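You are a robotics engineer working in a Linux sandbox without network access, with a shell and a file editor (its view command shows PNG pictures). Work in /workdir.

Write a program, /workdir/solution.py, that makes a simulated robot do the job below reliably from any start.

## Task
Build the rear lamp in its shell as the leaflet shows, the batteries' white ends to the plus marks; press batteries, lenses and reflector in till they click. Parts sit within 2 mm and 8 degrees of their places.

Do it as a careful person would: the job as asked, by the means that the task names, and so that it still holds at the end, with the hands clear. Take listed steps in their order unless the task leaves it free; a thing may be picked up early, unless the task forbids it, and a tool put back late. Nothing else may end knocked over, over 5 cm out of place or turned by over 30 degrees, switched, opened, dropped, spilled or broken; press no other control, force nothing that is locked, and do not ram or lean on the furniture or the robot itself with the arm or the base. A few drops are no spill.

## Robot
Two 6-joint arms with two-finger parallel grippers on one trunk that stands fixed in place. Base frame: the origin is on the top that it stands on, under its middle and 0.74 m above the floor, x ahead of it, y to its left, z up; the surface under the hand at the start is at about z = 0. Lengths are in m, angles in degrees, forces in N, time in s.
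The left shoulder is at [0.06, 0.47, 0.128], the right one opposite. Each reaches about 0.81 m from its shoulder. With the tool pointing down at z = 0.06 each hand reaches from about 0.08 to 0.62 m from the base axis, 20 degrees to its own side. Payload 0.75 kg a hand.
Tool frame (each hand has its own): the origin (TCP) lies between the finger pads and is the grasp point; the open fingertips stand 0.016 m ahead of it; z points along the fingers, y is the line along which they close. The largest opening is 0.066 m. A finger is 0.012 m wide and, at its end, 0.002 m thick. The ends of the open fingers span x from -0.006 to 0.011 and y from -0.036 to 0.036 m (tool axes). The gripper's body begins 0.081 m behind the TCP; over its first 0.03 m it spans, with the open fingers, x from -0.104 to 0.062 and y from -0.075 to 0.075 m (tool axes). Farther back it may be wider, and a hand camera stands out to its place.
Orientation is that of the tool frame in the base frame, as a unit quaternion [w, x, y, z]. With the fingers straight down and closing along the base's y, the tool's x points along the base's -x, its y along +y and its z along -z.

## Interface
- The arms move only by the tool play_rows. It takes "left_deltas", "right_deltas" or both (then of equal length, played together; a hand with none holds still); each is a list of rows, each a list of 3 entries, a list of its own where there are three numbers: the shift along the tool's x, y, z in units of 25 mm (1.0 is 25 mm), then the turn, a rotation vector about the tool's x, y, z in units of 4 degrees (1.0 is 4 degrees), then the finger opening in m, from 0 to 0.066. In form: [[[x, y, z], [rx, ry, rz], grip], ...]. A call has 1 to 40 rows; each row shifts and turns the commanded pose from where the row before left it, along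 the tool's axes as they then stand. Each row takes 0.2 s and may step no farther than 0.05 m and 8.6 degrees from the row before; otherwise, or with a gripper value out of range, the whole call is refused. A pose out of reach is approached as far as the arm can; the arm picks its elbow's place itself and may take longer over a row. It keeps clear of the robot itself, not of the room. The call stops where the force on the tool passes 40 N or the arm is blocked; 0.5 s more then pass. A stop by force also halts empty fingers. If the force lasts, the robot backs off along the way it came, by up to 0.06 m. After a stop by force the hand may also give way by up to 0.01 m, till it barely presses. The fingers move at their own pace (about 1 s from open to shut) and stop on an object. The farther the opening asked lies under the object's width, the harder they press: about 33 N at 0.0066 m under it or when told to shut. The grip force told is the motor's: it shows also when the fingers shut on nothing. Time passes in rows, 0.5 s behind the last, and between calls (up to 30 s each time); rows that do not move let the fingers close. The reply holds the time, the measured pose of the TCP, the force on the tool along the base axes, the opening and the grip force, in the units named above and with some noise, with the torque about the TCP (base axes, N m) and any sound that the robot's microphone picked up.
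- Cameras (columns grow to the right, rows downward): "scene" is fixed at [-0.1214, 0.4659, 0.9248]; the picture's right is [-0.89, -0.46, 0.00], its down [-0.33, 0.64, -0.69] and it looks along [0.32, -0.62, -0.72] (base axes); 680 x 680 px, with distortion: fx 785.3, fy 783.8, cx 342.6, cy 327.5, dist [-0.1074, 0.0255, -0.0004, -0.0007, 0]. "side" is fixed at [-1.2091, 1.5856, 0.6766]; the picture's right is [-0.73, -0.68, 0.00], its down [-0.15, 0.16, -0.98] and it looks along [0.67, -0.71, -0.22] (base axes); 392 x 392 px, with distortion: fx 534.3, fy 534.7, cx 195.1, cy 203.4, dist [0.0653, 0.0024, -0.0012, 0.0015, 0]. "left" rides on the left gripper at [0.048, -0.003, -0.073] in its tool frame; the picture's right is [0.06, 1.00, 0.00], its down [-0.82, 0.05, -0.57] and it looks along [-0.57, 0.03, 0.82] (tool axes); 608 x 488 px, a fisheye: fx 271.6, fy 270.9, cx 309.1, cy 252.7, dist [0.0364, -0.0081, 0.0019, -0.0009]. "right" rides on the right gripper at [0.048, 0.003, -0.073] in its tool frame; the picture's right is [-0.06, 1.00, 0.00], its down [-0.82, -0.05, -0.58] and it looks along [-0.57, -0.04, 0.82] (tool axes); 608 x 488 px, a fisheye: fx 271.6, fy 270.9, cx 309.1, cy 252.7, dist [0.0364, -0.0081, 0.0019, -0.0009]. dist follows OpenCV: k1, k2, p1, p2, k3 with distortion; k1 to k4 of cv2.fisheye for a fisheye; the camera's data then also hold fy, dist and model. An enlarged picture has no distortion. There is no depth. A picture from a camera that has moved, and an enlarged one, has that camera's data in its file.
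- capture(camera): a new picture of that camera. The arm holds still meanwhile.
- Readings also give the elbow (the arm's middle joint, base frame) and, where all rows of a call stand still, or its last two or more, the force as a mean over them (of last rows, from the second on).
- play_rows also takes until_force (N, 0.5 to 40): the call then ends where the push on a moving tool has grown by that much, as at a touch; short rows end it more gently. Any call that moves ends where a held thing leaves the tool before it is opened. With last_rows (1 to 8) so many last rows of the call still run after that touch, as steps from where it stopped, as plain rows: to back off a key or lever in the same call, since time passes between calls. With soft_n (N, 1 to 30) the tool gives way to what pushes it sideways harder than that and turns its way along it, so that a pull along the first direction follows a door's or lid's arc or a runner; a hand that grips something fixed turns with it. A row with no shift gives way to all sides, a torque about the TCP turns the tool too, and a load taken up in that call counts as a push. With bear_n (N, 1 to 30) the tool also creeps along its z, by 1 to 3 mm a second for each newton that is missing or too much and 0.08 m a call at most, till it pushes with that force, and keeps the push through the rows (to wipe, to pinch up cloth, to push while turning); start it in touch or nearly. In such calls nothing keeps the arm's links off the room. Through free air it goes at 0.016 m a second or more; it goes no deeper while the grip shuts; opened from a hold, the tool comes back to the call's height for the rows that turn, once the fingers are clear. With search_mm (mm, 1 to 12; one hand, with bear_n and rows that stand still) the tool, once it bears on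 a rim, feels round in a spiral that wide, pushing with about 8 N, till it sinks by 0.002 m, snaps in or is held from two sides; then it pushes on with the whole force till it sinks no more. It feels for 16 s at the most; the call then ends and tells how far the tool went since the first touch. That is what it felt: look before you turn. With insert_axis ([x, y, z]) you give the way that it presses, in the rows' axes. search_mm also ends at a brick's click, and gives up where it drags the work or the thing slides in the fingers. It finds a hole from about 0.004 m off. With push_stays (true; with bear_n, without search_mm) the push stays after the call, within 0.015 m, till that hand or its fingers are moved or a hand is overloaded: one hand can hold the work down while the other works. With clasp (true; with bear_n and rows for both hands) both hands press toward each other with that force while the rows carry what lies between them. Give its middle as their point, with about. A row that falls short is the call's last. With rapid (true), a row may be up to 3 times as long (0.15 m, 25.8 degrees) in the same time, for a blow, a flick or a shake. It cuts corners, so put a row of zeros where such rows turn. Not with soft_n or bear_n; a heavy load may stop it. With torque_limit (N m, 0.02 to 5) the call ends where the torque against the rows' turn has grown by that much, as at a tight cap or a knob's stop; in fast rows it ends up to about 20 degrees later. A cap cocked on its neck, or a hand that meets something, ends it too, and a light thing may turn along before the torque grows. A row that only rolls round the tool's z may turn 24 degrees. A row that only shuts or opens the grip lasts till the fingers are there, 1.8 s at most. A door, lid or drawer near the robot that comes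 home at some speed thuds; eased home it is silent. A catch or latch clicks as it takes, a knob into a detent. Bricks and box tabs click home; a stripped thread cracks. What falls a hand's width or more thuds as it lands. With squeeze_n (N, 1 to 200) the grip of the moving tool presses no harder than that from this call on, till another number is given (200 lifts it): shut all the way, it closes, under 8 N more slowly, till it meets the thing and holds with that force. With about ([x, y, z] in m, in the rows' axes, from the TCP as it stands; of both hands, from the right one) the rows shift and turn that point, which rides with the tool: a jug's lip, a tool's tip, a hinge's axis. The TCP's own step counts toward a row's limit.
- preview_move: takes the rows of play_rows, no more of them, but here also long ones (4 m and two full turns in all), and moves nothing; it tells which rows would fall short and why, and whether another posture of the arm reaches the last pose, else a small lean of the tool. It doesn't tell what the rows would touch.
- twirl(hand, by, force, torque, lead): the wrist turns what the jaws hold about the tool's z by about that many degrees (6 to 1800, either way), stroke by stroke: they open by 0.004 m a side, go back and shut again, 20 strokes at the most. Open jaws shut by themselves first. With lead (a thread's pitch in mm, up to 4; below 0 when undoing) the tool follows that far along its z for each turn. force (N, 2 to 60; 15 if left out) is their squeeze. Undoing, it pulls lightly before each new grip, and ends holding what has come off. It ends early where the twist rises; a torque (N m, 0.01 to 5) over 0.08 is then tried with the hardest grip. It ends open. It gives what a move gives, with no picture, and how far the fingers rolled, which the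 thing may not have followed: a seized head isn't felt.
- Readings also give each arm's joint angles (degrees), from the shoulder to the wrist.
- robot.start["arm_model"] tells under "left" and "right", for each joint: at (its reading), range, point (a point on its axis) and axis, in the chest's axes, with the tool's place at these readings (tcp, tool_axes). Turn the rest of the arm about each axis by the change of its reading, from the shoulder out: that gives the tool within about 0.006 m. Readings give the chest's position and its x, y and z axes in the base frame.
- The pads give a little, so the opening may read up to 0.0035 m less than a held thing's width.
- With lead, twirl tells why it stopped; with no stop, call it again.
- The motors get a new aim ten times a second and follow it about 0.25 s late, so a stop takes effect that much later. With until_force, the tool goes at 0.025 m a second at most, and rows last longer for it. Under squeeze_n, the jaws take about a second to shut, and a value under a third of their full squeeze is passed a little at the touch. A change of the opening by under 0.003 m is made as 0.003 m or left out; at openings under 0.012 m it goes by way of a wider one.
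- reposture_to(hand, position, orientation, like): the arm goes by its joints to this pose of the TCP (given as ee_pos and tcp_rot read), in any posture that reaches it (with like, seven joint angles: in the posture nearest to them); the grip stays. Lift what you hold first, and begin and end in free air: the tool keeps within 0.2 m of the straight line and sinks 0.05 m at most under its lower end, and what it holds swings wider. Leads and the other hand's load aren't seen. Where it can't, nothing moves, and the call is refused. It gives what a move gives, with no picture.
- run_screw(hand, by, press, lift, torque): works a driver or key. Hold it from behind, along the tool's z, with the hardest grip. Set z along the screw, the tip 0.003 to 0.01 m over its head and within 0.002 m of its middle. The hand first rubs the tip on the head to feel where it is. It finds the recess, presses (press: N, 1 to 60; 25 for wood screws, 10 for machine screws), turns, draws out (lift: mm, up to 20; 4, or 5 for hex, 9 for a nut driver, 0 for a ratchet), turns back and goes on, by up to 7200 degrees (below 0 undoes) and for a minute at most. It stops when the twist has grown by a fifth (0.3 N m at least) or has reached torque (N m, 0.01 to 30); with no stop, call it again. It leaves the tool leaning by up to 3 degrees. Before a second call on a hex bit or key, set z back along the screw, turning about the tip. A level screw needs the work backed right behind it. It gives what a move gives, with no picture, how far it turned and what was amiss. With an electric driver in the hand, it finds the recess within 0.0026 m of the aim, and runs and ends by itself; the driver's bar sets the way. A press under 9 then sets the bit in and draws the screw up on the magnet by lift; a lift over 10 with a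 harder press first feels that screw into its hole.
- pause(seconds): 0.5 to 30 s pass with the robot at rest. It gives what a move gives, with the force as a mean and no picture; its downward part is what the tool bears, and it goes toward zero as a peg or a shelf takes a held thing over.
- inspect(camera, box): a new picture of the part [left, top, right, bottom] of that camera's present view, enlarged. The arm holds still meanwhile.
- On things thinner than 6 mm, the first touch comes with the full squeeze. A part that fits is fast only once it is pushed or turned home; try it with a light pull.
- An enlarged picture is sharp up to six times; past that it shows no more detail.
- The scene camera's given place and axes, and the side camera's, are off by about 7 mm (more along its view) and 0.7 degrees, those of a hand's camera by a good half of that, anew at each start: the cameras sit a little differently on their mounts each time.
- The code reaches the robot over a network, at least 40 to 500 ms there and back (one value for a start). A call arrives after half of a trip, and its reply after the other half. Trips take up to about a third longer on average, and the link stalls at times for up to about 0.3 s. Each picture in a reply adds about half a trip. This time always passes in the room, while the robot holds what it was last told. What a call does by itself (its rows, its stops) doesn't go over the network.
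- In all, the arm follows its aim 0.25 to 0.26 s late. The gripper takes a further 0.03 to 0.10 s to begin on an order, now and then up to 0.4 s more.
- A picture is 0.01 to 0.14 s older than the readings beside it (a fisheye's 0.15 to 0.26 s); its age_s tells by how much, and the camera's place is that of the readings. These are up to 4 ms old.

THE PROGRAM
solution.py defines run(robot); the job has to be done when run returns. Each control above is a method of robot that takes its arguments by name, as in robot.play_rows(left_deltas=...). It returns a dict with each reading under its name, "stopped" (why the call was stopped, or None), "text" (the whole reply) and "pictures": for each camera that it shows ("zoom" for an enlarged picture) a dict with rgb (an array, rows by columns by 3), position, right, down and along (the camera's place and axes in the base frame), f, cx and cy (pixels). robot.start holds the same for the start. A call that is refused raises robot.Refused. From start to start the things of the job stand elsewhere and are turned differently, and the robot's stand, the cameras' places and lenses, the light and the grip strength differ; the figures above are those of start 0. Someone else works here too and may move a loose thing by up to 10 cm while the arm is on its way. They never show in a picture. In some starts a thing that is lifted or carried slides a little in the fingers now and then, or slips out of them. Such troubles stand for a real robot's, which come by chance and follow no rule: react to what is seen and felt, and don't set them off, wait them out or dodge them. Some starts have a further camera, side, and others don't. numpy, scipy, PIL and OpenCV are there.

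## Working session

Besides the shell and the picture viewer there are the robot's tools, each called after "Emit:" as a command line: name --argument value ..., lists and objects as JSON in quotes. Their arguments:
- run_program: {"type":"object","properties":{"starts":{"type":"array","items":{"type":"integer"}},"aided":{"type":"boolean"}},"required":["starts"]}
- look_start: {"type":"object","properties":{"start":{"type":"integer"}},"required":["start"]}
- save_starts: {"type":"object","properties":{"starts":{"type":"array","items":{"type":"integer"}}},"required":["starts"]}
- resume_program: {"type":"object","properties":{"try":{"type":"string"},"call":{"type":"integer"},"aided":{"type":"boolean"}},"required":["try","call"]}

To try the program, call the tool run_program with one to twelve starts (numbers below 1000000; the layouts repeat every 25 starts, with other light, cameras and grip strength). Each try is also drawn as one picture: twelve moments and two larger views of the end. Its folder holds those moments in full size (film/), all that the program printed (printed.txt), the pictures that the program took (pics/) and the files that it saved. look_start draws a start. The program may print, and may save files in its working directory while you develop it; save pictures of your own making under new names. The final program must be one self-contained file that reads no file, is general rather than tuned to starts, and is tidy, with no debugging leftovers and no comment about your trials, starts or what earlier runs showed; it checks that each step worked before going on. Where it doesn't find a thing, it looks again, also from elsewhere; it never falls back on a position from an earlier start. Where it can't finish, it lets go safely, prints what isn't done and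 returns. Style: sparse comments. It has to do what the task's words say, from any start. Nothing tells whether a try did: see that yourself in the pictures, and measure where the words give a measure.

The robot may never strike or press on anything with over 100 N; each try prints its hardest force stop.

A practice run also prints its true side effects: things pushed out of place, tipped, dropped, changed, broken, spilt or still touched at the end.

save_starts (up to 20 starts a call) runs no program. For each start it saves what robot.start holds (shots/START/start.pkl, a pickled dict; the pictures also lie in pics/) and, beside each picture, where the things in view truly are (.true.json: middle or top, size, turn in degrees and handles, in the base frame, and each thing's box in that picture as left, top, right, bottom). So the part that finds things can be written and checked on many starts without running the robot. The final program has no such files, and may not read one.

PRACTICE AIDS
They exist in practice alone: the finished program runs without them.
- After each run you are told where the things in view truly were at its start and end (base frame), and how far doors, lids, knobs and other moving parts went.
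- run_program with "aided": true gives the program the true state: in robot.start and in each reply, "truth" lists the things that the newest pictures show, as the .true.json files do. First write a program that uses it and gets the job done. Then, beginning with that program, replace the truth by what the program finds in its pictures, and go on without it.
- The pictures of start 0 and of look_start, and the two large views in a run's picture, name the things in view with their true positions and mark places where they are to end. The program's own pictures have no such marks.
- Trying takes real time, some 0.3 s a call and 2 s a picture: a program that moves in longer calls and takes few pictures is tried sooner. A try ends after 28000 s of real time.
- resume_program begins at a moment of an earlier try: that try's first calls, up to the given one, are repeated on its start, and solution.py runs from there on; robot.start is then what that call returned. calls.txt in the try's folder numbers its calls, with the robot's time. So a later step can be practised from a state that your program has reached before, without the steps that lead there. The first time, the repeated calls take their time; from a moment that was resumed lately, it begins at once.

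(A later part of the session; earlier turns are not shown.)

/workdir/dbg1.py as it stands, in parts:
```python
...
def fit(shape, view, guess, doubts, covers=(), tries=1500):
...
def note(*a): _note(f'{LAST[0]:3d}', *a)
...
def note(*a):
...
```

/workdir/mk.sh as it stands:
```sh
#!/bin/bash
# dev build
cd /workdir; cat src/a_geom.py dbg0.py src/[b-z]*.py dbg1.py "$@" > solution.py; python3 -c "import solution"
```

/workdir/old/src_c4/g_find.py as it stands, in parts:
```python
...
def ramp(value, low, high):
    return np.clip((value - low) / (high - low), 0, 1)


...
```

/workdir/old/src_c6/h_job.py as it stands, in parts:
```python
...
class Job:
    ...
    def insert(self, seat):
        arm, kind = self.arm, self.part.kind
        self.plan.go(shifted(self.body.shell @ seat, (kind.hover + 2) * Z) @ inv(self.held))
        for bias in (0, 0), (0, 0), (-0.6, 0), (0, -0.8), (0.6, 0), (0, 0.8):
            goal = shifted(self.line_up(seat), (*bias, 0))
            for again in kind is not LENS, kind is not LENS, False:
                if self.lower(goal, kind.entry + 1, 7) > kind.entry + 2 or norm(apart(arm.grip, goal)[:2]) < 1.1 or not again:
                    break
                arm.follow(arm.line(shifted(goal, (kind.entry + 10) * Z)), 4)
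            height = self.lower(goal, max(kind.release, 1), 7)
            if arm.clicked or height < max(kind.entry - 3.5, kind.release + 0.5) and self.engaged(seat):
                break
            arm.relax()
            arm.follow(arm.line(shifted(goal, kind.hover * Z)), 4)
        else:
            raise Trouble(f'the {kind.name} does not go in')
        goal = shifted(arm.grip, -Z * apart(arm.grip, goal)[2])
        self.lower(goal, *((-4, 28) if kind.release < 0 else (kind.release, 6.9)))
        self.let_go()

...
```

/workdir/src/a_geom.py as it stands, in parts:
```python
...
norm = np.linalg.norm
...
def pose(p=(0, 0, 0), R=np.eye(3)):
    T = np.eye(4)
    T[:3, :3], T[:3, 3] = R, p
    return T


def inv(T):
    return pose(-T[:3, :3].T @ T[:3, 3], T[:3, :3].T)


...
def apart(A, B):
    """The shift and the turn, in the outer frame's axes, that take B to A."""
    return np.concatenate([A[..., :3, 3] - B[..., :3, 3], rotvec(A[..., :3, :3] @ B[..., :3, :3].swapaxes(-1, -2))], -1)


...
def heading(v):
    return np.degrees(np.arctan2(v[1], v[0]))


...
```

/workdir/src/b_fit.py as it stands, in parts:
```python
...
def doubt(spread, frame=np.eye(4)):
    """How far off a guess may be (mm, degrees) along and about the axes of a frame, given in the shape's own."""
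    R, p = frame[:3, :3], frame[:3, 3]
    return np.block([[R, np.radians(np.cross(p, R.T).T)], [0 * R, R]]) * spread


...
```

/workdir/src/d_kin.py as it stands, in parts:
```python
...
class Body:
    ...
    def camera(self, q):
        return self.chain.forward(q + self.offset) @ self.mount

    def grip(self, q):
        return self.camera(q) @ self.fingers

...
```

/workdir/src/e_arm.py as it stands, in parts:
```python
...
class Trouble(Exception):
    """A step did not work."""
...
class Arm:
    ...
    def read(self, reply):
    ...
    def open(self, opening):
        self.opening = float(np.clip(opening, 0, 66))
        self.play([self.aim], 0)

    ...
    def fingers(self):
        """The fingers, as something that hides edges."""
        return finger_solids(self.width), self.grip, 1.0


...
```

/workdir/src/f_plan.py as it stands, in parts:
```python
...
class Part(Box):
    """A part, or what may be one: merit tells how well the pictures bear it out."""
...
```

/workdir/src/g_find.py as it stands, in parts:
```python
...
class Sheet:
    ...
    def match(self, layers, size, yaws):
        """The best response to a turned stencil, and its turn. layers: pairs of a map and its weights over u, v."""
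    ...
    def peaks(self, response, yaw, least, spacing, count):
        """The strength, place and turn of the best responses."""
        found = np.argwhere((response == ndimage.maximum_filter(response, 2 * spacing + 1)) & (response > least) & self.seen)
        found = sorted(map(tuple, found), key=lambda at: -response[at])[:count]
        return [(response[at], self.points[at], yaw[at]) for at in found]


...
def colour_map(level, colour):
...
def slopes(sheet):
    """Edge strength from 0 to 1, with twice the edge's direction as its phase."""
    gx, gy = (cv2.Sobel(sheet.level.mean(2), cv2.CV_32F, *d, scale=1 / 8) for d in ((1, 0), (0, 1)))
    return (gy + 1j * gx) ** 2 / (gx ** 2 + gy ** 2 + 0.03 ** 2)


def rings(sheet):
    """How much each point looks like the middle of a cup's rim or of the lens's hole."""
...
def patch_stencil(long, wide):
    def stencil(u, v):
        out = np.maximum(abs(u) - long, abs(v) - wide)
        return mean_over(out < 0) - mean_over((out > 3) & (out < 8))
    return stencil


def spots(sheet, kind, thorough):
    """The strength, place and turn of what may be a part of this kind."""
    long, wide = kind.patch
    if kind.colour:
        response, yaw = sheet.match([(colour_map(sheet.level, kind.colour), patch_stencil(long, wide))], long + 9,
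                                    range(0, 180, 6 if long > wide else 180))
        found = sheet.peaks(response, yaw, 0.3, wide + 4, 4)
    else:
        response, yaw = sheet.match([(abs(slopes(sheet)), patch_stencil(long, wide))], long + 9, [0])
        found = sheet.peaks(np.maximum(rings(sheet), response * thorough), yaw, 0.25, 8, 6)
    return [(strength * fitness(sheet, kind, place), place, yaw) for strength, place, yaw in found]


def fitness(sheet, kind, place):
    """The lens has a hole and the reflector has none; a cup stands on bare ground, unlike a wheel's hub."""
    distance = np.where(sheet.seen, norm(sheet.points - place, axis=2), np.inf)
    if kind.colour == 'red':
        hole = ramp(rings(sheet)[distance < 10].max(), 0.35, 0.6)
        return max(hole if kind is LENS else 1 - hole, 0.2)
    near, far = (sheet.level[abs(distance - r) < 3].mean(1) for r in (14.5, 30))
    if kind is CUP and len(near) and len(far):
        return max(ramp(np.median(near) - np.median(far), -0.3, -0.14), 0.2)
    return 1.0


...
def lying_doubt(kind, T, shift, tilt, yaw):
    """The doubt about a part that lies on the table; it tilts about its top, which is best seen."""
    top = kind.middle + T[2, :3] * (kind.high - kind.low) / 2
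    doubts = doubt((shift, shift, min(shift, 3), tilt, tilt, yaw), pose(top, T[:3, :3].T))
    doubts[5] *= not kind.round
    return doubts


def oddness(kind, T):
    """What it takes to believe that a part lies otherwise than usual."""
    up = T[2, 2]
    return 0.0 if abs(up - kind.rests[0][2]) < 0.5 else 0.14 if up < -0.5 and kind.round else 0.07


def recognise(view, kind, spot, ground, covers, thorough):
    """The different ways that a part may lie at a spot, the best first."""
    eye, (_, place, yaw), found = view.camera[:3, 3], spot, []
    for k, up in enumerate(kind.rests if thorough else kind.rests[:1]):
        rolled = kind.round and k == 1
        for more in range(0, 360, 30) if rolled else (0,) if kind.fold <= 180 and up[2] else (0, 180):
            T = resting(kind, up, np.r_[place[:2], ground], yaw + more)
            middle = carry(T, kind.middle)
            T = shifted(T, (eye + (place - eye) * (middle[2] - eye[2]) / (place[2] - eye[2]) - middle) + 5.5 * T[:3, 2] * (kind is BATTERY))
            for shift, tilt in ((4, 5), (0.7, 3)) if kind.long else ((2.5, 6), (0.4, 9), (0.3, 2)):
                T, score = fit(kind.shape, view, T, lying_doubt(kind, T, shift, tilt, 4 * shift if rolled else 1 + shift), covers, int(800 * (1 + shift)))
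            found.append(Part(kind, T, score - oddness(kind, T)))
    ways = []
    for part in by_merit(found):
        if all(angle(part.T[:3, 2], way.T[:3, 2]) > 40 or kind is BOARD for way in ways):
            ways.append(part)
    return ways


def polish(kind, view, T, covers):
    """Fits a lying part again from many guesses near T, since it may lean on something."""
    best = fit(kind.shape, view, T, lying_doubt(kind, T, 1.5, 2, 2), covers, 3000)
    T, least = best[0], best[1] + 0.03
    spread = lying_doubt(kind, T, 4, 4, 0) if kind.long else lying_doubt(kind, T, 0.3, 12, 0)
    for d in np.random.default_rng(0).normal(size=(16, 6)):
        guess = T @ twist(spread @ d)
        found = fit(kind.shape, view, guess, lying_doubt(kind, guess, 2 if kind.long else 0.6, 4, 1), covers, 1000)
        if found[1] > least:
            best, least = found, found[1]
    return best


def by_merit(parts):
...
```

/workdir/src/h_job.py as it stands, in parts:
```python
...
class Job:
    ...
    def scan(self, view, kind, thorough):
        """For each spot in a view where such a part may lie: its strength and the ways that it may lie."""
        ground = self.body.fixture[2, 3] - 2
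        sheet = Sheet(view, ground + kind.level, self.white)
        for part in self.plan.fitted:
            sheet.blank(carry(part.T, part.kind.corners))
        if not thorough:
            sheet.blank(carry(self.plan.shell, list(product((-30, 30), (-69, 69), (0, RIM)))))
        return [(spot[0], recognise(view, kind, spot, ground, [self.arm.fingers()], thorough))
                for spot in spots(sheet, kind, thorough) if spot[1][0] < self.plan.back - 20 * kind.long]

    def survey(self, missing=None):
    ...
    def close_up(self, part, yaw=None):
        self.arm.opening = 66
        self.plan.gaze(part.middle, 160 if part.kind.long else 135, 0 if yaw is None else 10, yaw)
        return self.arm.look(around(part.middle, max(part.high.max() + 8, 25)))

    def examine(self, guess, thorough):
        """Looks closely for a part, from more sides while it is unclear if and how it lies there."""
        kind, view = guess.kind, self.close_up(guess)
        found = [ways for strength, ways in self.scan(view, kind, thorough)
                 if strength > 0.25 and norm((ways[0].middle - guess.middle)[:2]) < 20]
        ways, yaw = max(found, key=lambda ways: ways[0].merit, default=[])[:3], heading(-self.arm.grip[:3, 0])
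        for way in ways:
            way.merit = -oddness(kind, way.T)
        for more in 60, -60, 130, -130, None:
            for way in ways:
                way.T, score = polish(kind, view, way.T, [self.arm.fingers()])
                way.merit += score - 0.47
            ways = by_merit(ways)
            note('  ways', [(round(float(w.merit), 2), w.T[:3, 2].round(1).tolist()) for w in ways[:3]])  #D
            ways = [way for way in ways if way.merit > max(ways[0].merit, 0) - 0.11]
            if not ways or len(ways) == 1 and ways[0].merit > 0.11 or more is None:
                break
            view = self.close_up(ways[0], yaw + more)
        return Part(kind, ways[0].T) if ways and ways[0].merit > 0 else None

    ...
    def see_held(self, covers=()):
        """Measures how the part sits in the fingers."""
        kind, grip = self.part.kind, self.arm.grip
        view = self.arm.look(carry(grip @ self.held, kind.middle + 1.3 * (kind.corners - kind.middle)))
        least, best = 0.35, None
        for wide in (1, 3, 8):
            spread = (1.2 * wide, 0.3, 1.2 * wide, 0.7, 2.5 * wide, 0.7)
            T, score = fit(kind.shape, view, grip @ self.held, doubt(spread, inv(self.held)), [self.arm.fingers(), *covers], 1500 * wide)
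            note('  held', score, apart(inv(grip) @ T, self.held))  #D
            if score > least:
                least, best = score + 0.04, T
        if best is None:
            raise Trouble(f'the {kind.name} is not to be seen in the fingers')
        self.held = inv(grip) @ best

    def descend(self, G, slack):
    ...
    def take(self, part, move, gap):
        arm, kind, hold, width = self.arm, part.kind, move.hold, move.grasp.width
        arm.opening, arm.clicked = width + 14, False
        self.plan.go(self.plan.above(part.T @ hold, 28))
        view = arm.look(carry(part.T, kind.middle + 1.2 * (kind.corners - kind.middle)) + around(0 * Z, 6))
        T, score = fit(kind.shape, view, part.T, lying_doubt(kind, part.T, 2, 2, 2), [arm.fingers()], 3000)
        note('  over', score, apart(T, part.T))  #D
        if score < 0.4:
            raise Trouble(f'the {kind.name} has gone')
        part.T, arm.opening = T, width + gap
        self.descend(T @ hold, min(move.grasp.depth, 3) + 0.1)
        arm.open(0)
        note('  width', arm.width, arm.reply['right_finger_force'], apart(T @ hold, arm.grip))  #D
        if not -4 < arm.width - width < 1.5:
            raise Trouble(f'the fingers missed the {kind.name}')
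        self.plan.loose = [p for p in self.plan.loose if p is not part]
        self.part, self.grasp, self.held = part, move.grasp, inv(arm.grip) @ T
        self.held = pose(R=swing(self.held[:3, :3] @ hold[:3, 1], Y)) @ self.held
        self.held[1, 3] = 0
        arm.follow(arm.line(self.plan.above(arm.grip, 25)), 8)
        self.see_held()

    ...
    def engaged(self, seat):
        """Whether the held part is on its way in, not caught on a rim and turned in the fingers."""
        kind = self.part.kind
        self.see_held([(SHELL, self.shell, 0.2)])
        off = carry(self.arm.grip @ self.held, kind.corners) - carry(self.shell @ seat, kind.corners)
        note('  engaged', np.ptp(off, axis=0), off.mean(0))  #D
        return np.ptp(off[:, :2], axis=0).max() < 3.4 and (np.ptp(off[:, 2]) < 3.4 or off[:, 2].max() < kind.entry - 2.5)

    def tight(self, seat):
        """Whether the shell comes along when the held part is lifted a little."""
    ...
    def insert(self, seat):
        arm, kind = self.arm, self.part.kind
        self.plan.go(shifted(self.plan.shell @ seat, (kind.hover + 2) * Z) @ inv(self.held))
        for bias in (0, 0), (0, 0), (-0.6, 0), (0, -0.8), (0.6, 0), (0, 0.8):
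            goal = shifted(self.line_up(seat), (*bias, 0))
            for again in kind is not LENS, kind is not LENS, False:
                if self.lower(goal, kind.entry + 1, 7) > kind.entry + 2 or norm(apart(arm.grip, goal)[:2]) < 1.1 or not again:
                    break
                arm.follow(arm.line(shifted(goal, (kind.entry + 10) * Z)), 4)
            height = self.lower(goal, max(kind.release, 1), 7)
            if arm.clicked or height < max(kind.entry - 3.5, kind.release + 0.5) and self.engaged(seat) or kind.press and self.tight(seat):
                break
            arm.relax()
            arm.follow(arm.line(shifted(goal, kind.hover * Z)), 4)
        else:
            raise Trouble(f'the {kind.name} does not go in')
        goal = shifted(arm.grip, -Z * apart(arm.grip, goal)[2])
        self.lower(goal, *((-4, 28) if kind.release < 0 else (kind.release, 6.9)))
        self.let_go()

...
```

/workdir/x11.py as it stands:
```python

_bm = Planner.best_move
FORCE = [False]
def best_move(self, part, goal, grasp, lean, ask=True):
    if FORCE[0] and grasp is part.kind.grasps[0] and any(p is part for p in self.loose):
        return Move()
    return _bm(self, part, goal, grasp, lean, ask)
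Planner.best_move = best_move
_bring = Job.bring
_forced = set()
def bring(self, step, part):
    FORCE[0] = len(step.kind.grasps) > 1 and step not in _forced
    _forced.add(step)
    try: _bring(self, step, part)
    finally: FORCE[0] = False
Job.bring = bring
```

```bash
cd /workdir; cp -r src old/src_c8; python3 - <<'E'
import re
p='src/g_find.py'; s=open(p).read()
s=s.replace('''    if kind.colour:
        response, yaw = sheet.match([(colour_map(sheet.level, kind.colour), patch_stencil(long, wide))], long + 9,
                                    range(0, 180, 6 if long > wide else 180))
        found = sheet.peaks(response, yaw, 0.3, wide + 4, 4)
    else:
        response, yaw = sheet.match([(abs(slopes(sheet)), patch_stencil(long, wide))], long + 9, [0])
        found = sheet.peaks(np.maximum(rings(sheet), response * thorough), yaw, 0.25, 8, 6)
    return [(strength * fitness(sheet, kind, place), place, yaw) for strength, place, yaw in found]
''','''    if kind.colour:
        response, yaw = sheet.match([(colour_map(sheet.level, kind.colour), patch_stencil(long, wide))], long + 9,
                                    range(0, 180, 6 if long > wide else 180))
        return sheet.peaks(response, yaw, 0.3, wide + 4, 4)
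    response, yaw = sheet.match([(abs(slopes(sheet)), patch_stencil(long, wide))], long + 9, [0])
    return sheet.peaks(np.maximum(rings(sheet), response * thorough), yaw, 0.25, 8, 6)
''')
s=s.replace('''    distance = np.where(sheet.seen, norm(sheet.points - place, axis=2), np.inf)
    if kind.colour == 'red':
        hole = ramp(rings(sheet)[distance < 10].max(), 0.35, 0.6)
''','''    distance = np.where(sheet.seen, norm((sheet.points - place)[..., :2], axis=2), np.inf)
    if kind.colour == 'red':
        hole = ramp(rings(sheet)[distance < 10].max(initial=0), 0.35, 0.6)
''')
s=s.replace('''def recognise(view, kind, spot, ground, covers, thorough):
    """The different ways that a part may lie at a spot, the best first."""
    eye, (_, place, yaw), found = view.camera[:3, 3], spot, []
''','''def slide(kind, view, found, doubts, covers):
    """Tries the fit of a red part farther along its length, since glare can pass for its ends."""
    T, least = found[0], found[1] + 0.05
    for x in range(-28, 29, 4) if kind.colour == 'red' else ():
        other = fit(kind.shape, view, T @ pose(x * X), doubts, covers, 1000)
        if other[1] > least:
            note('  SLID', x, other[1], found[1])  #D
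            found, least = other, other[1]
    return found


def recognise(view, kind, place, yaw, ground, covers, thorough):
    """The different ways that a part may lie at a spot, the best first."""
    eye, found = view.camera[:3, 3], []
''')
s=s.replace('''            found.append(Part(kind, T, score - oddness(kind, T)))
''','''            T, score = slide(kind, view, (T, score), lying_doubt(kind, T, 1.5, 2, 2), covers)
            found.append(Part(kind, T, score - oddness(kind, T)))
''')
s=s.replace('''            best, least = found, found[1]
    return best

''','''            best, least = found, found[1]
    return slide(kind, view, best, lying_doubt(kind, T, 1.5, 2, 2), covers)

''')
open(p,'w').write(s)

p='src/h_job.py'; s=open(p).read()
s=s.replace('''        return [(spot[0], recognise(view, kind, spot, ground, [self.arm.fingers()], thorough))
                for spot in spots(sheet, kind, thorough) if spot[1][0] < self.plan.back - 20 * kind.long]
''','''        for strength, place, yaw in spots(sheet, kind, thorough):
            if place[0] < self.plan.back - 20 * kind.long:
                ways = recognise(view, kind, place, yaw, ground, [self.arm.fingers()], thorough)
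                yield strength * fitness(sheet, kind, ways[0].middle if kind.long else place), ways
''')
s=s.replace('''    def examine(self, guess, thorough):
        """Looks closely for a part, from more sides while it is unclear if and how it lies there."""
        kind, view = guess.kind, self.close_up(guess)
        found = [ways for strength, ways in self.scan(view, kind, thorough)
                 if strength > 0.25 and norm((ways[0].middle - guess.middle)[:2]) < 20]
        ways, yaw = max(found, key=lambda ways: ways[0].merit, default=[])[:3], heading(-self.arm.grip[:3, 0])
        for way in ways:
''','''    def examine(self, guess, thorough):
        """Looks closely for a part, from more sides while it is unclear if and how it lies there."""
        kind, yaw = guess.kind, None
        for _ in range(2 if guess.merit > 0.3 else 1):
            view, yaw = self.close_up(guess, yaw), heading(-self.arm.grip[:3, 0]) + 90
            found = [ways for strength, ways in self.scan(view, kind, thorough)
                     if strength > 0.25 and norm((ways[0].middle - guess.middle)[:2]) < (35 if kind.long else 20)]
            if found:
                break
        ways, yaw = max(found, key=lambda ways: ways[0].merit, default=[])[:3], yaw - 90
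        for way in ways:
''')
s=s.replace('''        least, best = 0.35, None
        for wide in (1, 3, 8):
            spread = (1.2 * wide, 0.3, 1.2 * wide, 0.7, 2.5 * wide, 0.7)
            T, score = fit(kind.shape, view, grip @ self.held, doubt(spread, inv(self.held)), [self.arm.fingers(), *covers], 1500 * wide)
            note('  held', score, apart(inv(grip) @ T, self.held))  #D
            if score > least:
                least, best = score + 0.04, T
        if best is None:
            raise Trouble(f'the {kind.name} is not to be seen in the fingers')
        self.held = inv(grip) @ best
''','''        covers, best = [self.arm.fingers(), *covers], (grip @ self.held, 0)
        doubts = {wide: doubt((1.2 * wide, 0.3, 1.2 * wide, 0.7, 2.5 * wide, 0.7), inv(self.held)) for wide in (1, 3, 8)}
        for wide in doubts:
            T, score = fit(kind.shape, view, grip @ self.held, doubts[wide], covers, 1500 * wide)
            note('  held', score, apart(inv(grip) @ T, self.held))  #D
            if score > max(best[1] + 0.04, 0.35):
                best = T, score
        T, score = slide(kind, view, best, 1.3 * doubts[1], covers)
        if score < 0.35:
            raise Trouble(f'the {kind.name} is not to be seen in the fingers')
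        self.held = inv(grip) @ T
''')
s=s.replace('''        T, score = fit(kind.shape, view, part.T, lying_doubt(kind, part.T, 2, 2, 2), [arm.fingers()], 3000)
''','''        doubts, covers = lying_doubt(kind, part.T, 2, 2, 2), [arm.fingers()]
        T, score = slide(kind, view, fit(kind.shape, view, part.T, doubts, covers, 3000), doubts, covers)
''')
s=s.replace('''            if arm.clicked or height < max(kind.entry - 3.5, kind.release + 0.5) and self.engaged(seat) or kind.press and self.tight(seat):
                break
''','''            if arm.clicked or height < max(kind.entry - 3.5, kind.release + 0.5) and self.engaged(seat):
                break
            if kind.press and height < kind.entry - 0.5 and self.tight(seat):
                break
''')
open(p,'w').write(s)
E
cat harness.py; ls *.py | tr '\n' ' '; grep -l "recognise\|\.scan(" u*.py t*.py 2>/dev/null
```

```text
import pickle,numpy as np,solution as S
from solution import *
class Fake:
    def __init__(s,n=0): s.start=pickle.load(open(f'shots/{n}/start.pkl','rb'))
    def preview_move(s,**k): return {'text':'ok'}
S.note=lambda *a:None
def job(n=0,shell=(335,-215)):
    j=Job(Fake(n)); j.body.fixture=pose((*shell,4)); j.plan.fixed=[Box(j.body.fixture,(x-a,y-b,0),(x+a,y+b,top),2) for x,y,a,b,top in STANDS]
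    return j
aid.py dbg0.py dbg1.py dev.py dv.py harness.py lg.py mont.py pm.py solution.py u1.py u10.py u11.py u12.py u13.py u14.py u15.py u16.py u17.py u18.py u19.py u2.py u20.py u21.py u22.py u23.py u24.py u25.py u26.py u27.py u28.py u29.py u3.py u30.py u31.py u32.py u33.py u34.py u35.py u36.py u37.py u38.py u39.py u4.py u40.py u41.py u42.py u43.py u44.py u5.py u6.py u7.py u8.py u9.py x1.py x10.py x11.py x2.py x3.py x4.py x5.py x6.py x7.py x8.py x9.py u12.py
u13.py
u14.py
u16.py
u22.py
u23.py
u24.py
u9.py
```

```bash
cd /workdir; sed -i 's/            if score > max(best\[1\] + 0.04, 0.35):/            if score > best[1] + 0.04:/' src/h_job.py; ./mk.sh x11.py
```

```text
(no output)
```

Emit:
run_program --starts '[1,14,7,10]' --aided true

```text
start 1: the program ran to its end; ended at 1511 s after 724 calls; force stops 0; side effects: none; picture: runs/032_start1/film.png
truly, at the start (base frame, m): circuit board middle [0.19, -0.066, 0.01], turned -119.0 degrees; mirror cup middle [0.458, -0.4, 0.009], turned 3.0 degrees; mirror cup middle [0.389, -0.328, 0.009], turned 46.0 degrees; lamp button middle [0.367, -0.384, 0.01], turned 140.0 degrees; battery middle [0.334, -0.344, 0.009], turned -82.0 degrees; side lens middle [0.36, 0.001, 0.006], turned 90.0 degrees; battery middle [0.249, -0.269, 0.009], turned -81.0 degrees; side lens middle [0.264, -0.064, 0.007], turned 0.0 degrees; lamp lens middle [0.19, -0.161, 0.015], turned -168.0 degrees; reflector middle [0.301, -0.459, 0.013], turned 100.0 degrees; lamp shell middle [0.33, -0.21, 0.012], turned -90.0 degrees; new jockey wheel middle [0.238, 0.355, 0.015], turned -90.0 degrees; leaflet middle [0.614, -0.245, 0.133], turned -95.0 degrees; cage plate middle [0.44, 0.222, 0.014], turned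 -90.0 degrees; new jockey wheel middle [0.238, 0.27, 0.015], turned -90.0 degrees; leaflet middle [0.629, 0.25, 0.133], turned -90.0 degrees
truly, at the end (base frame, m): circuit board middle [0.344, -0.209, 0.018], turned -90.0 degrees; mirror cup middle [0.344, -0.188, 0.019], turned 139.0 degrees; mirror cup middle [0.344, -0.231, 0.019], turned 150.0 degrees; lamp button middle [0.344, -0.209, 0.027], turned 64.0 degrees; battery middle [0.317, -0.185, 0.016], turned -90.0 degrees; side lens middle [0.362, 0.003, 0.005], turned 90.0 degrees; battery middle [0.317, -0.234, 0.016], turned -90.0 degrees; side lens middle [0.331, -0.271, 0.018], turned -90.0 degrees; lamp lens middle [0.344, -0.209, 0.018], turned -90.0 degrees; reflector middle [0.317, -0.209, 0.018], turned -90.0 degrees; scrap tray middle [0.295, 0.083, 0.011], turned -89.0 degrees; worn jockey wheel middle [0.47, 0.053, 0.003], turned -90.0 degrees; worn jockey wheel middle [0.47, 0.115, 0.003], turned -90.0 degrees; thumb nut middle [0.277, 0.188, 0.013], turned -90.0 degrees; lamp shell middle [0.331, -0.209, 0.012], turned -90.0 degrees; thumb nut middle [0.222, 0.188, 0.013], turned -90.0 degrees
Trying again: out of reach.
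Trying again: out of reach.
Stopped: the side lens is not to be found. Not fitted: side lens.

start 14: the program ran to its end; ended at 1592 s after 772 calls; force stops 0; side effects: none; picture: runs/032_start14/film.png
truly, at the start (base frame, m): circuit board middle [0.103, -0.235, 0.006], turned 113.0 degrees; mirror cup middle [0.291, 0.001, 0.007], turned -57.0 degrees; mirror cup middle [0.265, -0.042, 0.009], turned -126.0 degrees; lamp button middle [0.249, -0.187, 0.01], turned -27.0 degrees; battery middle [0.346, -0.347, 0.009], turned -98.0 degrees; side lens middle [0.428, -0.255, 0.007], turned 33.0 degrees; battery middle [0.313, -0.341, 0.009], turned -84.0 degrees; side lens middle [0.508, -0.003, 0.003], turned 78.0 degrees; lamp lens middle [0.423, -0.118, 0.015], turned -91.0 degrees; reflector middle [0.296, -0.085, 0.015], turned -180.0 degrees; scrap tray middle [0.295, 0.082, 0.011], turned -90.0 degrees; thumb nut middle [0.277, 0.188, 0.013], turned -90.0 degrees; worn jockey wheel middle [0.47, 0.053, 0.003], turned -90.0 degrees; thumb nut middle [0.222, 0.188, 0.013], turned -90.0 degrees; lamp shell middle [0.33, -0.21, 0.012], turned -90.0 degrees; worn jockey wheel middle [0.47, 0.115, 0.003], turned -90.0 degrees
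truly, at the end (base frame, m): circuit board middle [0.345, -0.209, 0.018], turned -90.0 degrees; mirror cup middle [0.345, -0.187, 0.019], turned -39.0 degrees; mirror cup middle [0.345, -0.232, 0.019], turned -153.0 degrees; lamp button middle [0.345, -0.209, 0.027], turned -42.0 degrees; battery middle [0.317, -0.185, 0.016], turned -90.0 degrees; side lens middle [0.331, -0.148, 0.018], turned 90.0 degrees; battery middle [0.317, -0.234, 0.016], turned -90.0 degrees; side lens middle [0.331, -0.271, 0.018], turned -90.0 degrees; lamp lens middle [0.344, -0.209, 0.018], turned -90.0 degrees; reflector middle [0.317, -0.209, 0.018], turned 90.0 degrees; lamp shell middle [0.331, -0.209, 0.012], turned -90.0 degrees; new jockey wheel middle [0.238, 0.355, 0.015], turned -90.0 degrees; new jockey wheel middle [0.238, 0.27, 0.015], turned -90.0 degrees; leaflet middle [0.594, -0.269, 0.133], turned -92.0 degrees; thumb nut middle [0.277, 0.188, 0.013], turned -90.0 degrees; scrap tray middle [0.295, 0.082, 0.011], turned -90.0 degrees
The rear lamp is built.

start 7: the program ran to its end; ended at 1415 s after 756 calls; force stops 0; side effects: none; picture: runs/032_start7/film.png
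truly, at the start (base frame, m): circuit board middle [0.387, -0.064, 0.01], turned -7.0 degrees; mirror cup middle [0.38, -0.106, 0.009], turned 36.0 degrees; mirror cup middle [0.348, -0.389, 0.009], turned 172.0 degrees; lamp button middle [0.398, -0.14, 0.01], turned 58.0 degrees; battery middle [0.218, -0.355, 0.014], turned -90.0 degrees; side lens middle [0.369, -0.333, 0.007], turned 118.0 degrees; battery middle [0.25, -0.243, 0.009], turned -55.0 degrees; side lens middle [0.202, -0.157, 0.007], turned -151.0 degrees; lamp lens middle [0.078, -0.189, 0.011], turned 107.0 degrees; reflector middle [0.44, -0.24, 0.015], turned 52.0 degrees; scrap tray middle [0.295, 0.082, 0.011], turned -90.0 degrees; thumb nut middle [0.277, 0.188, 0.013], turned -90.0 degrees; thumb nut middle [0.222, 0.188, 0.013], turned -90.0 degrees; worn jockey wheel middle [0.47, 0.053, 0.003], turned -90.0 degrees; lamp shell middle [0.33, -0.21, 0.012], turned -90.0 degrees; worn jockey wheel middle [0.47, 0.115, 0.003], turned -90.0 degrees
truly, at the end (base frame, m): circuit board middle [0.344, -0.209, 0.018], turned -90.0 degrees; mirror cup middle [0.344, -0.231, 0.019], turned -11.0 degrees; mirror cup middle [0.344, -0.187, 0.019], turned -36.0 degrees; lamp button middle [0.345, -0.209, 0.027], turned 57.0 degrees; battery middle [0.317, -0.185, 0.016], turned -90.0 degrees; side lens middle [0.33, -0.271, 0.018], turned -90.0 degrees; battery middle [0.317, -0.234, 0.017], turned -90.0 degrees; side lens middle [0.33, -0.148, 0.018], turned 90.0 degrees; lamp lens middle [0.344, -0.21, 0.018], turned -90.0 degrees; reflector middle [0.317, -0.21, 0.018], turned -90.0 degrees; lamp shell middle [0.33, -0.21, 0.012], turned -90.0 degrees; new jockey wheel middle [0.238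, 0.355, 0.015], turned -90.0 degrees; new jockey wheel middle [0.238, 0.27, 0.015], turned -90.0 degrees; leaflet middle [0.633, -0.221, 0.133], turned -89.0 degrees; thumb nut middle [0.277, 0.188, 0.013], turned -90.0 degrees; scrap tray middle [0.295, 0.082, 0.011], turned -90.0 degrees
The rear lamp is built.

start 10: the program ran to its end; ended at 1470 s after 794 calls; force stops 0; side effects: none; picture: runs/032_start10/film.png
truly, at the start (base frame, m): circuit board middle [0.12, -0.191, 0.006], turned 111.0 degrees; mirror cup middle [0.271, -0.29, 0.009], turned 74.0 degrees; mirror cup middle [0.395, 0.027, 0.005], turned -149.0 degrees; lamp button middle [0.083, -0.117, 0.006], turned -107.0 degrees; battery middle [0.235, -0.329, 0.009], turned -91.0 degrees; side lens middle [0.431, -0.218, 0.007], turned 21.0 degrees; battery middle [0.262, -0.355, 0.014], turned -90.0 degrees; side lens middle [0.429, -0.069, 0.007], turned -76.0 degrees; lamp lens middle [0.26, -0.208, 0.015], turned -77.0 degrees; reflector middle [0.371, -0.384, 0.015], turned -51.0 degrees; new jockey wheel middle [0.238, 0.355, 0.015], turned -90.0 degrees; cage plate middle [0.44, 0.222, 0.014], turned -90.0 degrees; new jockey wheel middle [0.238, 0.27, 0.015], turned -90.0 degrees; leaflet middle [0.629, 0.25, 0.133], turned -90.0 degrees; leaflet middle [0.598, -0.296, 0.133], turned -93.0 degrees; lamp shell middle [0.33, -0.21, 0.012], turned -90.0 degrees
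truly, at the end (base frame, m): circuit board middle [0.344, -0.209, 0.018], turned -90.0 degrees; mirror cup middle [0.344, -0.187, 0.019], turned 75.0 degrees; mirror cup middle [0.345, -0.231, 0.019], turned -89.0 degrees; lamp button middle [0.345, -0.209, 0.027], turned 13.0 degrees; battery middle [0.317, -0.234, 0.016], turned -90.0 degrees; side lens middle [0.331, -0.148, 0.018], turned 90.0 degrees; battery middle [0.317, -0.185, 0.016], turned -90.0 degrees; side lens middle [0.331, -0.271, 0.018], turned -90.0 degrees; lamp lens middle [0.344, -0.209, 0.018], turned 90.0 degrees; reflector middle [0.317, -0.209, 0.018], turned 90.0 degrees; lamp shell middle [0.331, -0.209, 0.012], turned -90.0 degrees; new jockey wheel middle [0.238, 0.355, 0.015], turned -90.0 degrees; leaflet middle [0.598, -0.296, 0.133], turned -93.0 degrees; cage plate middle [0.44, 0.222, 0.014], turned -90.0 degrees; new jockey wheel middle [0.238, 0.27, 0.015], turned -90.0 degrees; scrap tray middle [0.295, 0.082, 0.011], turned -90.0 degrees
Trying again: the circuit board has gone.
The rear lamp is built.
```

```bash
cd /workdir; python3 lg.py 032 | sed 's/ pv!//g; s/ pv//g' | cut -c1-2200; grep -n SLID runs/032*/log.txt | head -40; grep -n "TROUBLE" runs/032_start1/log.txt
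```

```text
== 032_start1
........ ? |  19 circuit board c1.03 t4. o.69 w10.7.. e0.6. ? |  28 mirror cup c0.00 t0. o.80 w13.3.. e0.1.. ? |  39 mirror cup c0.08 t5. o.77 w14.1.. e0.1.. ? |  50 button c0.01 t0. o.75 w10.4.... e0.1.. ? ? |  66 battery cinf tFa restage 2.42 0.00 o.77 w43.3.... ? |  77 battery c0.03 t3. o.49 w9.20.. e0.2 snap. ? ? |  88 battery cinf tFa restage 2.24 0.00 o.75 w43.3.... ? ? ? ? | 102 battery c0.01 t1. o.52 w9.20.. snap..... ? | 118 lamp lens cinf tFa restage 1.43 0.00 o.65 w22.6.... ? | 129 lamp lens c0.10 t1. o.64 w22.9.. e1.0. snap. ? | 139 reflector cinf tFa restage 2.68 0.00 o.64 w22.9 ? | 143 reflector c0.08 t0. o.68 w22.9.. e2.5.. snap. ? ? | 154 side lens cinf tFa restage 1.46 5.12 o.77 w20.7 ? ? | 159 side lens c5.25 t45 o.69 w38.1.. e0.6. snap. ? | 171 side lens cinf tFa restage 3.51 5.05 o.77 w21.1 !!173 out of reach!! !!174 out of reach!! END 1510.90
   shell [0.54 0.64 0.79] fitted [0.6  0.63 0.74] held [0.4  0.57 0.68] fingers ['0.92'] low 269
== 032_start10
........ ? |  19 circuit board c0.14 t1. o.06 !! 20 the circuit board has gone!! x ? |  31 circuit board c0.77 t14 o.78 w10.9.. e0.2. ? |  40 mirror cup c0.08 t5. o.78 w13.6.. e0.1.. ? |  51 mirror cup c0.06 t0. o.70 w14.3.. e0.2.. ? |  62 button c0.00 t0. o.83 w10.1.. e0.1.. ? |  73 battery cinf tFa restage 2.62 0.00 o.62 w43.4.... ? |  84 battery c0.00 t0. o.60 w9.10.. e0.2 snap. ? |  94 battery cinf tFa restage 2.56 0.00 o.66 w43.4.... ? | 105 battery c0.01 t2. o.56 w9.10.. e0.1 snap..... ? | 122 lamp lens cinf tFa restage 1.50 0.00 o.70 w23.1.... ? | 133 lamp lens c0.09 t0. o.64 w23.1.. e0.8. snap. ? | 143 reflector cinf tFa restage 1.42 0.00 o.75 w23.1 ? | 147 reflector c0.20 t2. o.73 w23.1.. e0.9. snap. ? ? | 158 side lens cinf tFa restage 1.50 5.09 o.78 w20.6 ? ? | 163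 side lens c5.20 t45 o.67 w38.1.. e0.3. snap. ? ? | 176 side lens cinf tFa restage 1.50 5.03 o.71 w20.6 ? ? | 181 side lens c5.01 t44 o.73 w38.1.. e0.5. snap. END 1467.20.
   shell [0.55 0.64 0.78] fitted [0.63 0.7  0.73] held [0.59 0.63 0.74] fingers ['0.92'] low 289
== 032_start14
........ ? |  19 circuit board c0.44 t10 o.77 w10.9.. e0.7. ? |  28 mirror cup c0.01 t0. o.77 w13.6.. e0.1.. ? |  39 mirror cup c0.29 t9. o.75 w14.1.. e0.1.. ? |  50 button c0.01 t0. o.76 w10.0.. e0.0.. ? |  61 battery cinf tFa restage 2.37 0.01 o.77 w43.3.... ? ? ? ? |  75 battery c0.01 t1. o.51 w9.20.. snap. ? |  84 battery cinf tFa restage 2.25 0.01 o.72 w43.3.... ? ? ? |  97 battery c0.02 t1. o.67 w9.20.. snap..... ? | 113 lamp lens cinf tFa restage 1.55 0.01 o.64 w23.1.... ? | 124 lamp lens c0.01 t0. o.73 w23.0.. e0.8 snap. ? | 133 reflector cinf tFa restage 1.44 0.01 o.73 w22.8 ? | 137 reflector c0.04 t0. o.74 w23.0... e7.5 TIGHT 0.79 [-0.19 -0.24  1.48 -0.3.. e0.6. snap. ? | 153 side lens cinf tFa restage 5.14 4.96 o.78 w20.7 ? ? | 158 side lens c5.09 t45 o.69 w38.2.. e0.7. snap. ? ? | 171 side lens cinf tFa restage 1.52 4.86 o.77 w20.7 ? ? | 176 side lens c5.00 t45 o.76 w38.2.. e0.4. snap. END 1588.90.
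   shell [0.55 0.63 0.77] fitted [0.67 0.67 0.74] held [0.56 0.63 0.69] fingers ['0.93'] low 300
== 032_start7
........ ? |  19 circuit board c0.13 t0. o.74 w10.9.. e0.3. ? |  28 mirror cup c0.01 t0. o.77 w14.5.. e0.1.. ? |  39 mirror cup c0.00 t0. o.69 w13.9.. e0.2.. ? |  50 button c0.01 t0. o.77 w10.5.. e0.1.. ? |  61 battery cinf tFa restage 2.49 0.00 o.52 w43.5.... ? ? |  73 battery c0.01 t1. o.52 w9.00.. e7.5 TIGHT 0.78 [ 0.34 -0.48  4.74  0.0 snap. ? |  84 battery cinf tFa restage 3.01 0.00 o.72 w43.5.... ? ? |  96 battery c0.01 t1. o.43 w9.00.. snap..... ? | 112 lamp lens cinf tFa restage 1.43 0.00 o.63 w22.9.... ? ? | 124 lamp lens c0.07 t1. o.63 w22.9.. e1.4 snap. ? | 133 reflector cinf tFa restage 1.47 0.00 o.55 w23.1 ? | 137 reflector c0.25 t2. o.67 w23.1.. e3.1. snap.. ? ? | 148 side lens cinf tFa restage 1.53 5.09 o.80 w21.0 ? ? ? ? | 155 side lens c5.08 t43 o.64 w38.2.. e0.8. snap. ? | 167 side lens cinf tFa restage 1.45 4.85 o.77 w21.0 ? ? | 172 side lens c5.20 t45 o.66 w38.2.. e0.8. snap. END 1411.50.
   shell [0.54 0.64 0.76] fitted [0.55 0.62 0.72] held [0.5  0.57 0.7 ] fingers ['0.91'] low 287
runs/032_start1/log.txt:13: 11   SLID -12 0.52 0.41
runs/032_start1/log.txt:14: 11   SLID -8 0.64 0.52
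runs/032_start1/log.txt:15: 11   SLID -12 0.56 0.48
runs/032_start1/log.txt:16: 11   SLID -8 0.60 0.56
runs/032_start1/log.txt:17: 13   SLID 16 0.32 0.22
runs/032_start1/log.txt:18: 13   SLID 16 0.34 0.25
runs/032_start1/log.txt:19: 13   SLID 16 0.30 0.22
runs/032_start1/log.txt:20: 13   SLID 16 0.31 0.20
runs/032_start1/log.txt:21: 13   SLID 16 0.35 0.24
runs/032_start1/log.txt:22: 13   SLID 20 0.37 0.35
runs/032_start1/log.txt:23: 13   SLID 16 0.31 0.20
runs/032_start1/log.txt:24: 13   SLID 20 0.31 0.31
runs/032_start1/log.txt:25: 18   SLID 4 0.43 0.38
runs/032_start1/log.txt:405:118   SLID -28 0.40 0.35
runs/032_start1/log.txt:410:119   SLID 0 0.65 0.58
runs/032_start1/log.txt:442:129   SLID -12 0.61 0.44
runs/032_start1/log.txt:532:143   SLID -16 0.60 0.54
runs/032_start10/log.txt:13: 11   SLID -16 0.61 0.52
runs/032_start10/log.txt:14: 11   SLID -12 0.62 0.61
runs/032_start10/log.txt:15: 12   SLID 16 0.40 0.30
runs/032_start10/log.txt:16: 12   SLID 20 0.42 0.40
runs/032_start10/log.txt:17: 13   SLID 16 0.35 0.27
runs/032_start10/log.txt:18: 13   SLID 16 0.35 0.27
runs/032_start10/log.txt:19: 13   SLID 28 0.50 0.40
runs/032_start10/log.txt:20: 13   SLID 16 0.47 0.34
runs/032_start10/log.txt:21: 13   SLID 28 0.54 0.48
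runs/032_start10/log.txt:22: 13   SLID 28 0.54 0.48
runs/032_start10/log.txt:23: 17   SLID -28 0.61 0.42
runs/032_start10/log.txt:24: 17   SLID -28 0.54 0.46
runs/032_start10/log.txt:25: 17   SLID -24 0.61 0.54
runs/032_start10/log.txt:26: 17   SLID -20 0.68 0.61
runs/032_start10/log.txt:54: 24   SLID 12 0.43 0.38
runs/032_start10/log.txt:55: 24   SLID 4 0.44 0.38
runs/032_start10/log.txt:56: 24   SLID -4 0.18 0.13
runs/032_start10/log.txt:57: 24   SLID 0 0.22 0.18
runs/032_start10/log.txt:58: 24   SLID 8 0.23 0.22
runs/032_start10/log.txt:59: 30   SLID 8 0.20 0.13
runs/032_start10/log.txt:60: 30   SLID 12 0.21 0.20
runs/032_start10/log.txt:61: 30   SLID -28 0.23 0.11
runs/032_start10/log.txt:62: 30   SLID -28 0.22 0.14
690:173 TROUBLE out of reach
716:174 TROUBLE out of reach
```

```bash
cd /workdir; sed -n '660,800p' runs/032_start1/log.txt | cut -c1-220
```

```text
168   fitted 0.62 [ 0.97 -0.02  0.45 -0.82 -2.59 -0.18] side lens
168     low 12.45 [-0.68 -0.82  0.06  0.3  -0.17] [0.3 0.7 3.6]
168     low 10.10 [ 0.13 -0.85 -0.14 -0.04 -0.2 ] [ 0.6 -0.6  2.5]
168     low 7.65 [-1.16  0.74  0.09  0.34  0.33] [ 0.  -0.9  2.1]
168     low 5.87 [ 0.13 -0.02 -0.02 -0.09 -0.18] [1.4 0.7 3.2]
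168     low 4.18 [ 0.05 -0.    0.01 -0.16 -0.15] [1.4 0.  3.2]
168     low 1.96 [ 0.13 -0.18 -0.01 -0.15 -0.16] [1.  0.6 3.5]
168     low 0.39 [-0.03  0.19  0.43 -0.02  0.35] [0.4 0.1 7.2]
168     low 0.14 [-0.08  0.18  0.11 -0.19  0.19] [-3.1 -2.6 12.2]
168     low -0.07 [-0.01  0.48  0.06 -0.29  0.3 ] [-5.  -2.  17.6]
168    REPLY ['heard: snap'] None
168     low -1.12 [-0.26  0.45 -0.02 -0.17  0.09] [-8.4 -5.8 19.2]
169   shell 0.64 [ 0.5   0.41 -0.32  0.01  0.08  0.01]
170   fitted 0.69 [-0.71 -0.03  1.68 -0.37  0.53 -0.11] side lens
170   fitted 0.71 [-1.29 -0.09  2.72 -0.67  1.5  -0.11] side lens
171   ways [(0.23, [0.0, -1.0, 0.2]), (0.09, [-0.0, 1.0, -0.3]), (-0.14, [-0.0, 0.2, 1.0])]
171 side lens [358.9   -1.81   5.51] cost inf tilt False
171   preview [  62.     56.2    40.34  -10.12   90.07 -117.7 ] every row is in reach
171   restage 3.51 5.05 [[244.0, -217.0, 5.0], [401.0, -351.0, 5.0], [403.0, -75.0, 5.0]]
172   over 0.77 [ 0.32  0.45  0.97 -2.59  0.97 -0.16]
172   at [ 0.17 -0.47 -1.65  0.17 -0.21 -0.04] [ 9.6 17.2 -1.9]
172   at [-0.02 -0.74 -1.43 -0.26  0.03  0.05] [10.  18.  -0.3]
172   at [ 0.47 -0.01 -1.36 -0.11  0.05  0.07] [0.8 1.3 6.2]
172   at [-0.29 -0.65 -3.07 -0.04  0.15  0.36] [ -6.7 -14.   -0.1]
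172   at [-0.44 -1.14 -1.76 -0.04  0.12 -0.18] [ 5.9 12.6 -0.8]
172   at [-0.57 -0.87 -6.24 -0.34  0.34 -0.17] [1.5 3.  0.3]
172   width 21.10 33.00 [-0.6  -3.54 -0.08 -0.88  0.57 -0.2 ]
173   held 0.40 [-0.09  0.15 -0.15  1.24  0.84 -0.24]
173   held 0.40 [-0.08  0.15 -0.18  1.29  0.88 -0.22]
173   held 0.40 [-0.08  0.15 -0.18  1.29  0.88 -0.22]
173 TROUBLE out of reach
174   held 0.45 [ 0.04 -0.03 -0.12  1.1   0.11  0.12]
174   held 0.45 [ 0.04 -0.03 -0.12  1.11  0.11  0.12]
174   held 0.45 [ 0.04 -0.03 -0.13  1.11  0.11  0.12]
174     low 8.12 [ 0.11 -1.69 -1.55 -0.4   0.14] [ -6.3 -12.3   0.5]
174     low 0.87 [ 0.84 -1.27 -0.53  0.26  0.06] [ 9.9 17.4 -2.2]
174     low 0.75 [ 1.11 -0.71 -0.18 -0.01 -0.25] [ 8.3 16.9 -1.3]
174     low 0.69 [ 0.05 -0.84  0.15  0.01 -0.05] [ 2.4  2.3 -1.9]
174     low 0.35 [ 0.36 -0.33  0.13 -0.4  -0.16] [ -7.9 -14.3   0.4]
174     low 0.33 [ 0.91  0.64  0.23 -0.35 -0.24] [ -8.  -13.8   2.4]
174     low -0.08 [ 1.09  0.94  0.24 -0.28 -0.06] [ 5.7 11.   9.9]
174     low 0.02 [ 1.02  0.85  0.14 -0.04  0.1 ] [ -7.2 -10.9   3.3]
174     low 0.01 [ 1.05  1.14  0.3  -0.19 -0.14] [ 8.1 15.6  2.3]
174     low -0.03 [ 0.92  1.15  0.65 -0.27  0.11] [ 9.2 16.2  1.3]
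174     low 3.91 [ 0.39 -0.31  0.24 -0.19 -0.13] [-3.4 -5.5  0.7]
174     low 0.37 [ 0.4  -0.43 -0.34  0.09  0.08] [-0.7 -1.   0.8]
174     low 0.13 [ 0.03  0.04 -0.05  0.1   0.08] [ 5.7 11.5  0.3]
174     low -0.17 [ 0.19  0.53  0.09 -0.21 -0.13] [ 7.1 13.3  2.3]
174     low -0.28 [ 0.21  0.58  0.32 -0.25  0.04] [-3.3 -5.   7.3]
174     low -0.28 [ 0.31  0.71  0.22 -0.17  0.1 ] [ 4.2 10.1 11.5]
174     low -0.18 [ 0.34  0.74  0.07 -0.    0.03] [ -7.5 -12.8   5.3]
174     low -0.02 [0.35 0.82 0.35 0.03 0.09] [ 4.   9.4 -0.1]
174     low -0.07 [ 1.4   1.28  0.13 -0.19  0.42] [ 6.3 12.   6.8]
174     low 0.43 [ 1.31  1.3   0.13 -0.18  0.37] [ 5.6 10.8  0.1]
174     low -0.06 [ 1.04  0.86  0.17 -0.37 -0.14] [ 9.5 14.   4.4]
174     low -0.20 [ 1.06  0.83  0.36 -0.33  0.02] [ 7.3 11.7 13. ]
174 TROUBLE out of reach
174 END 1510.90
```

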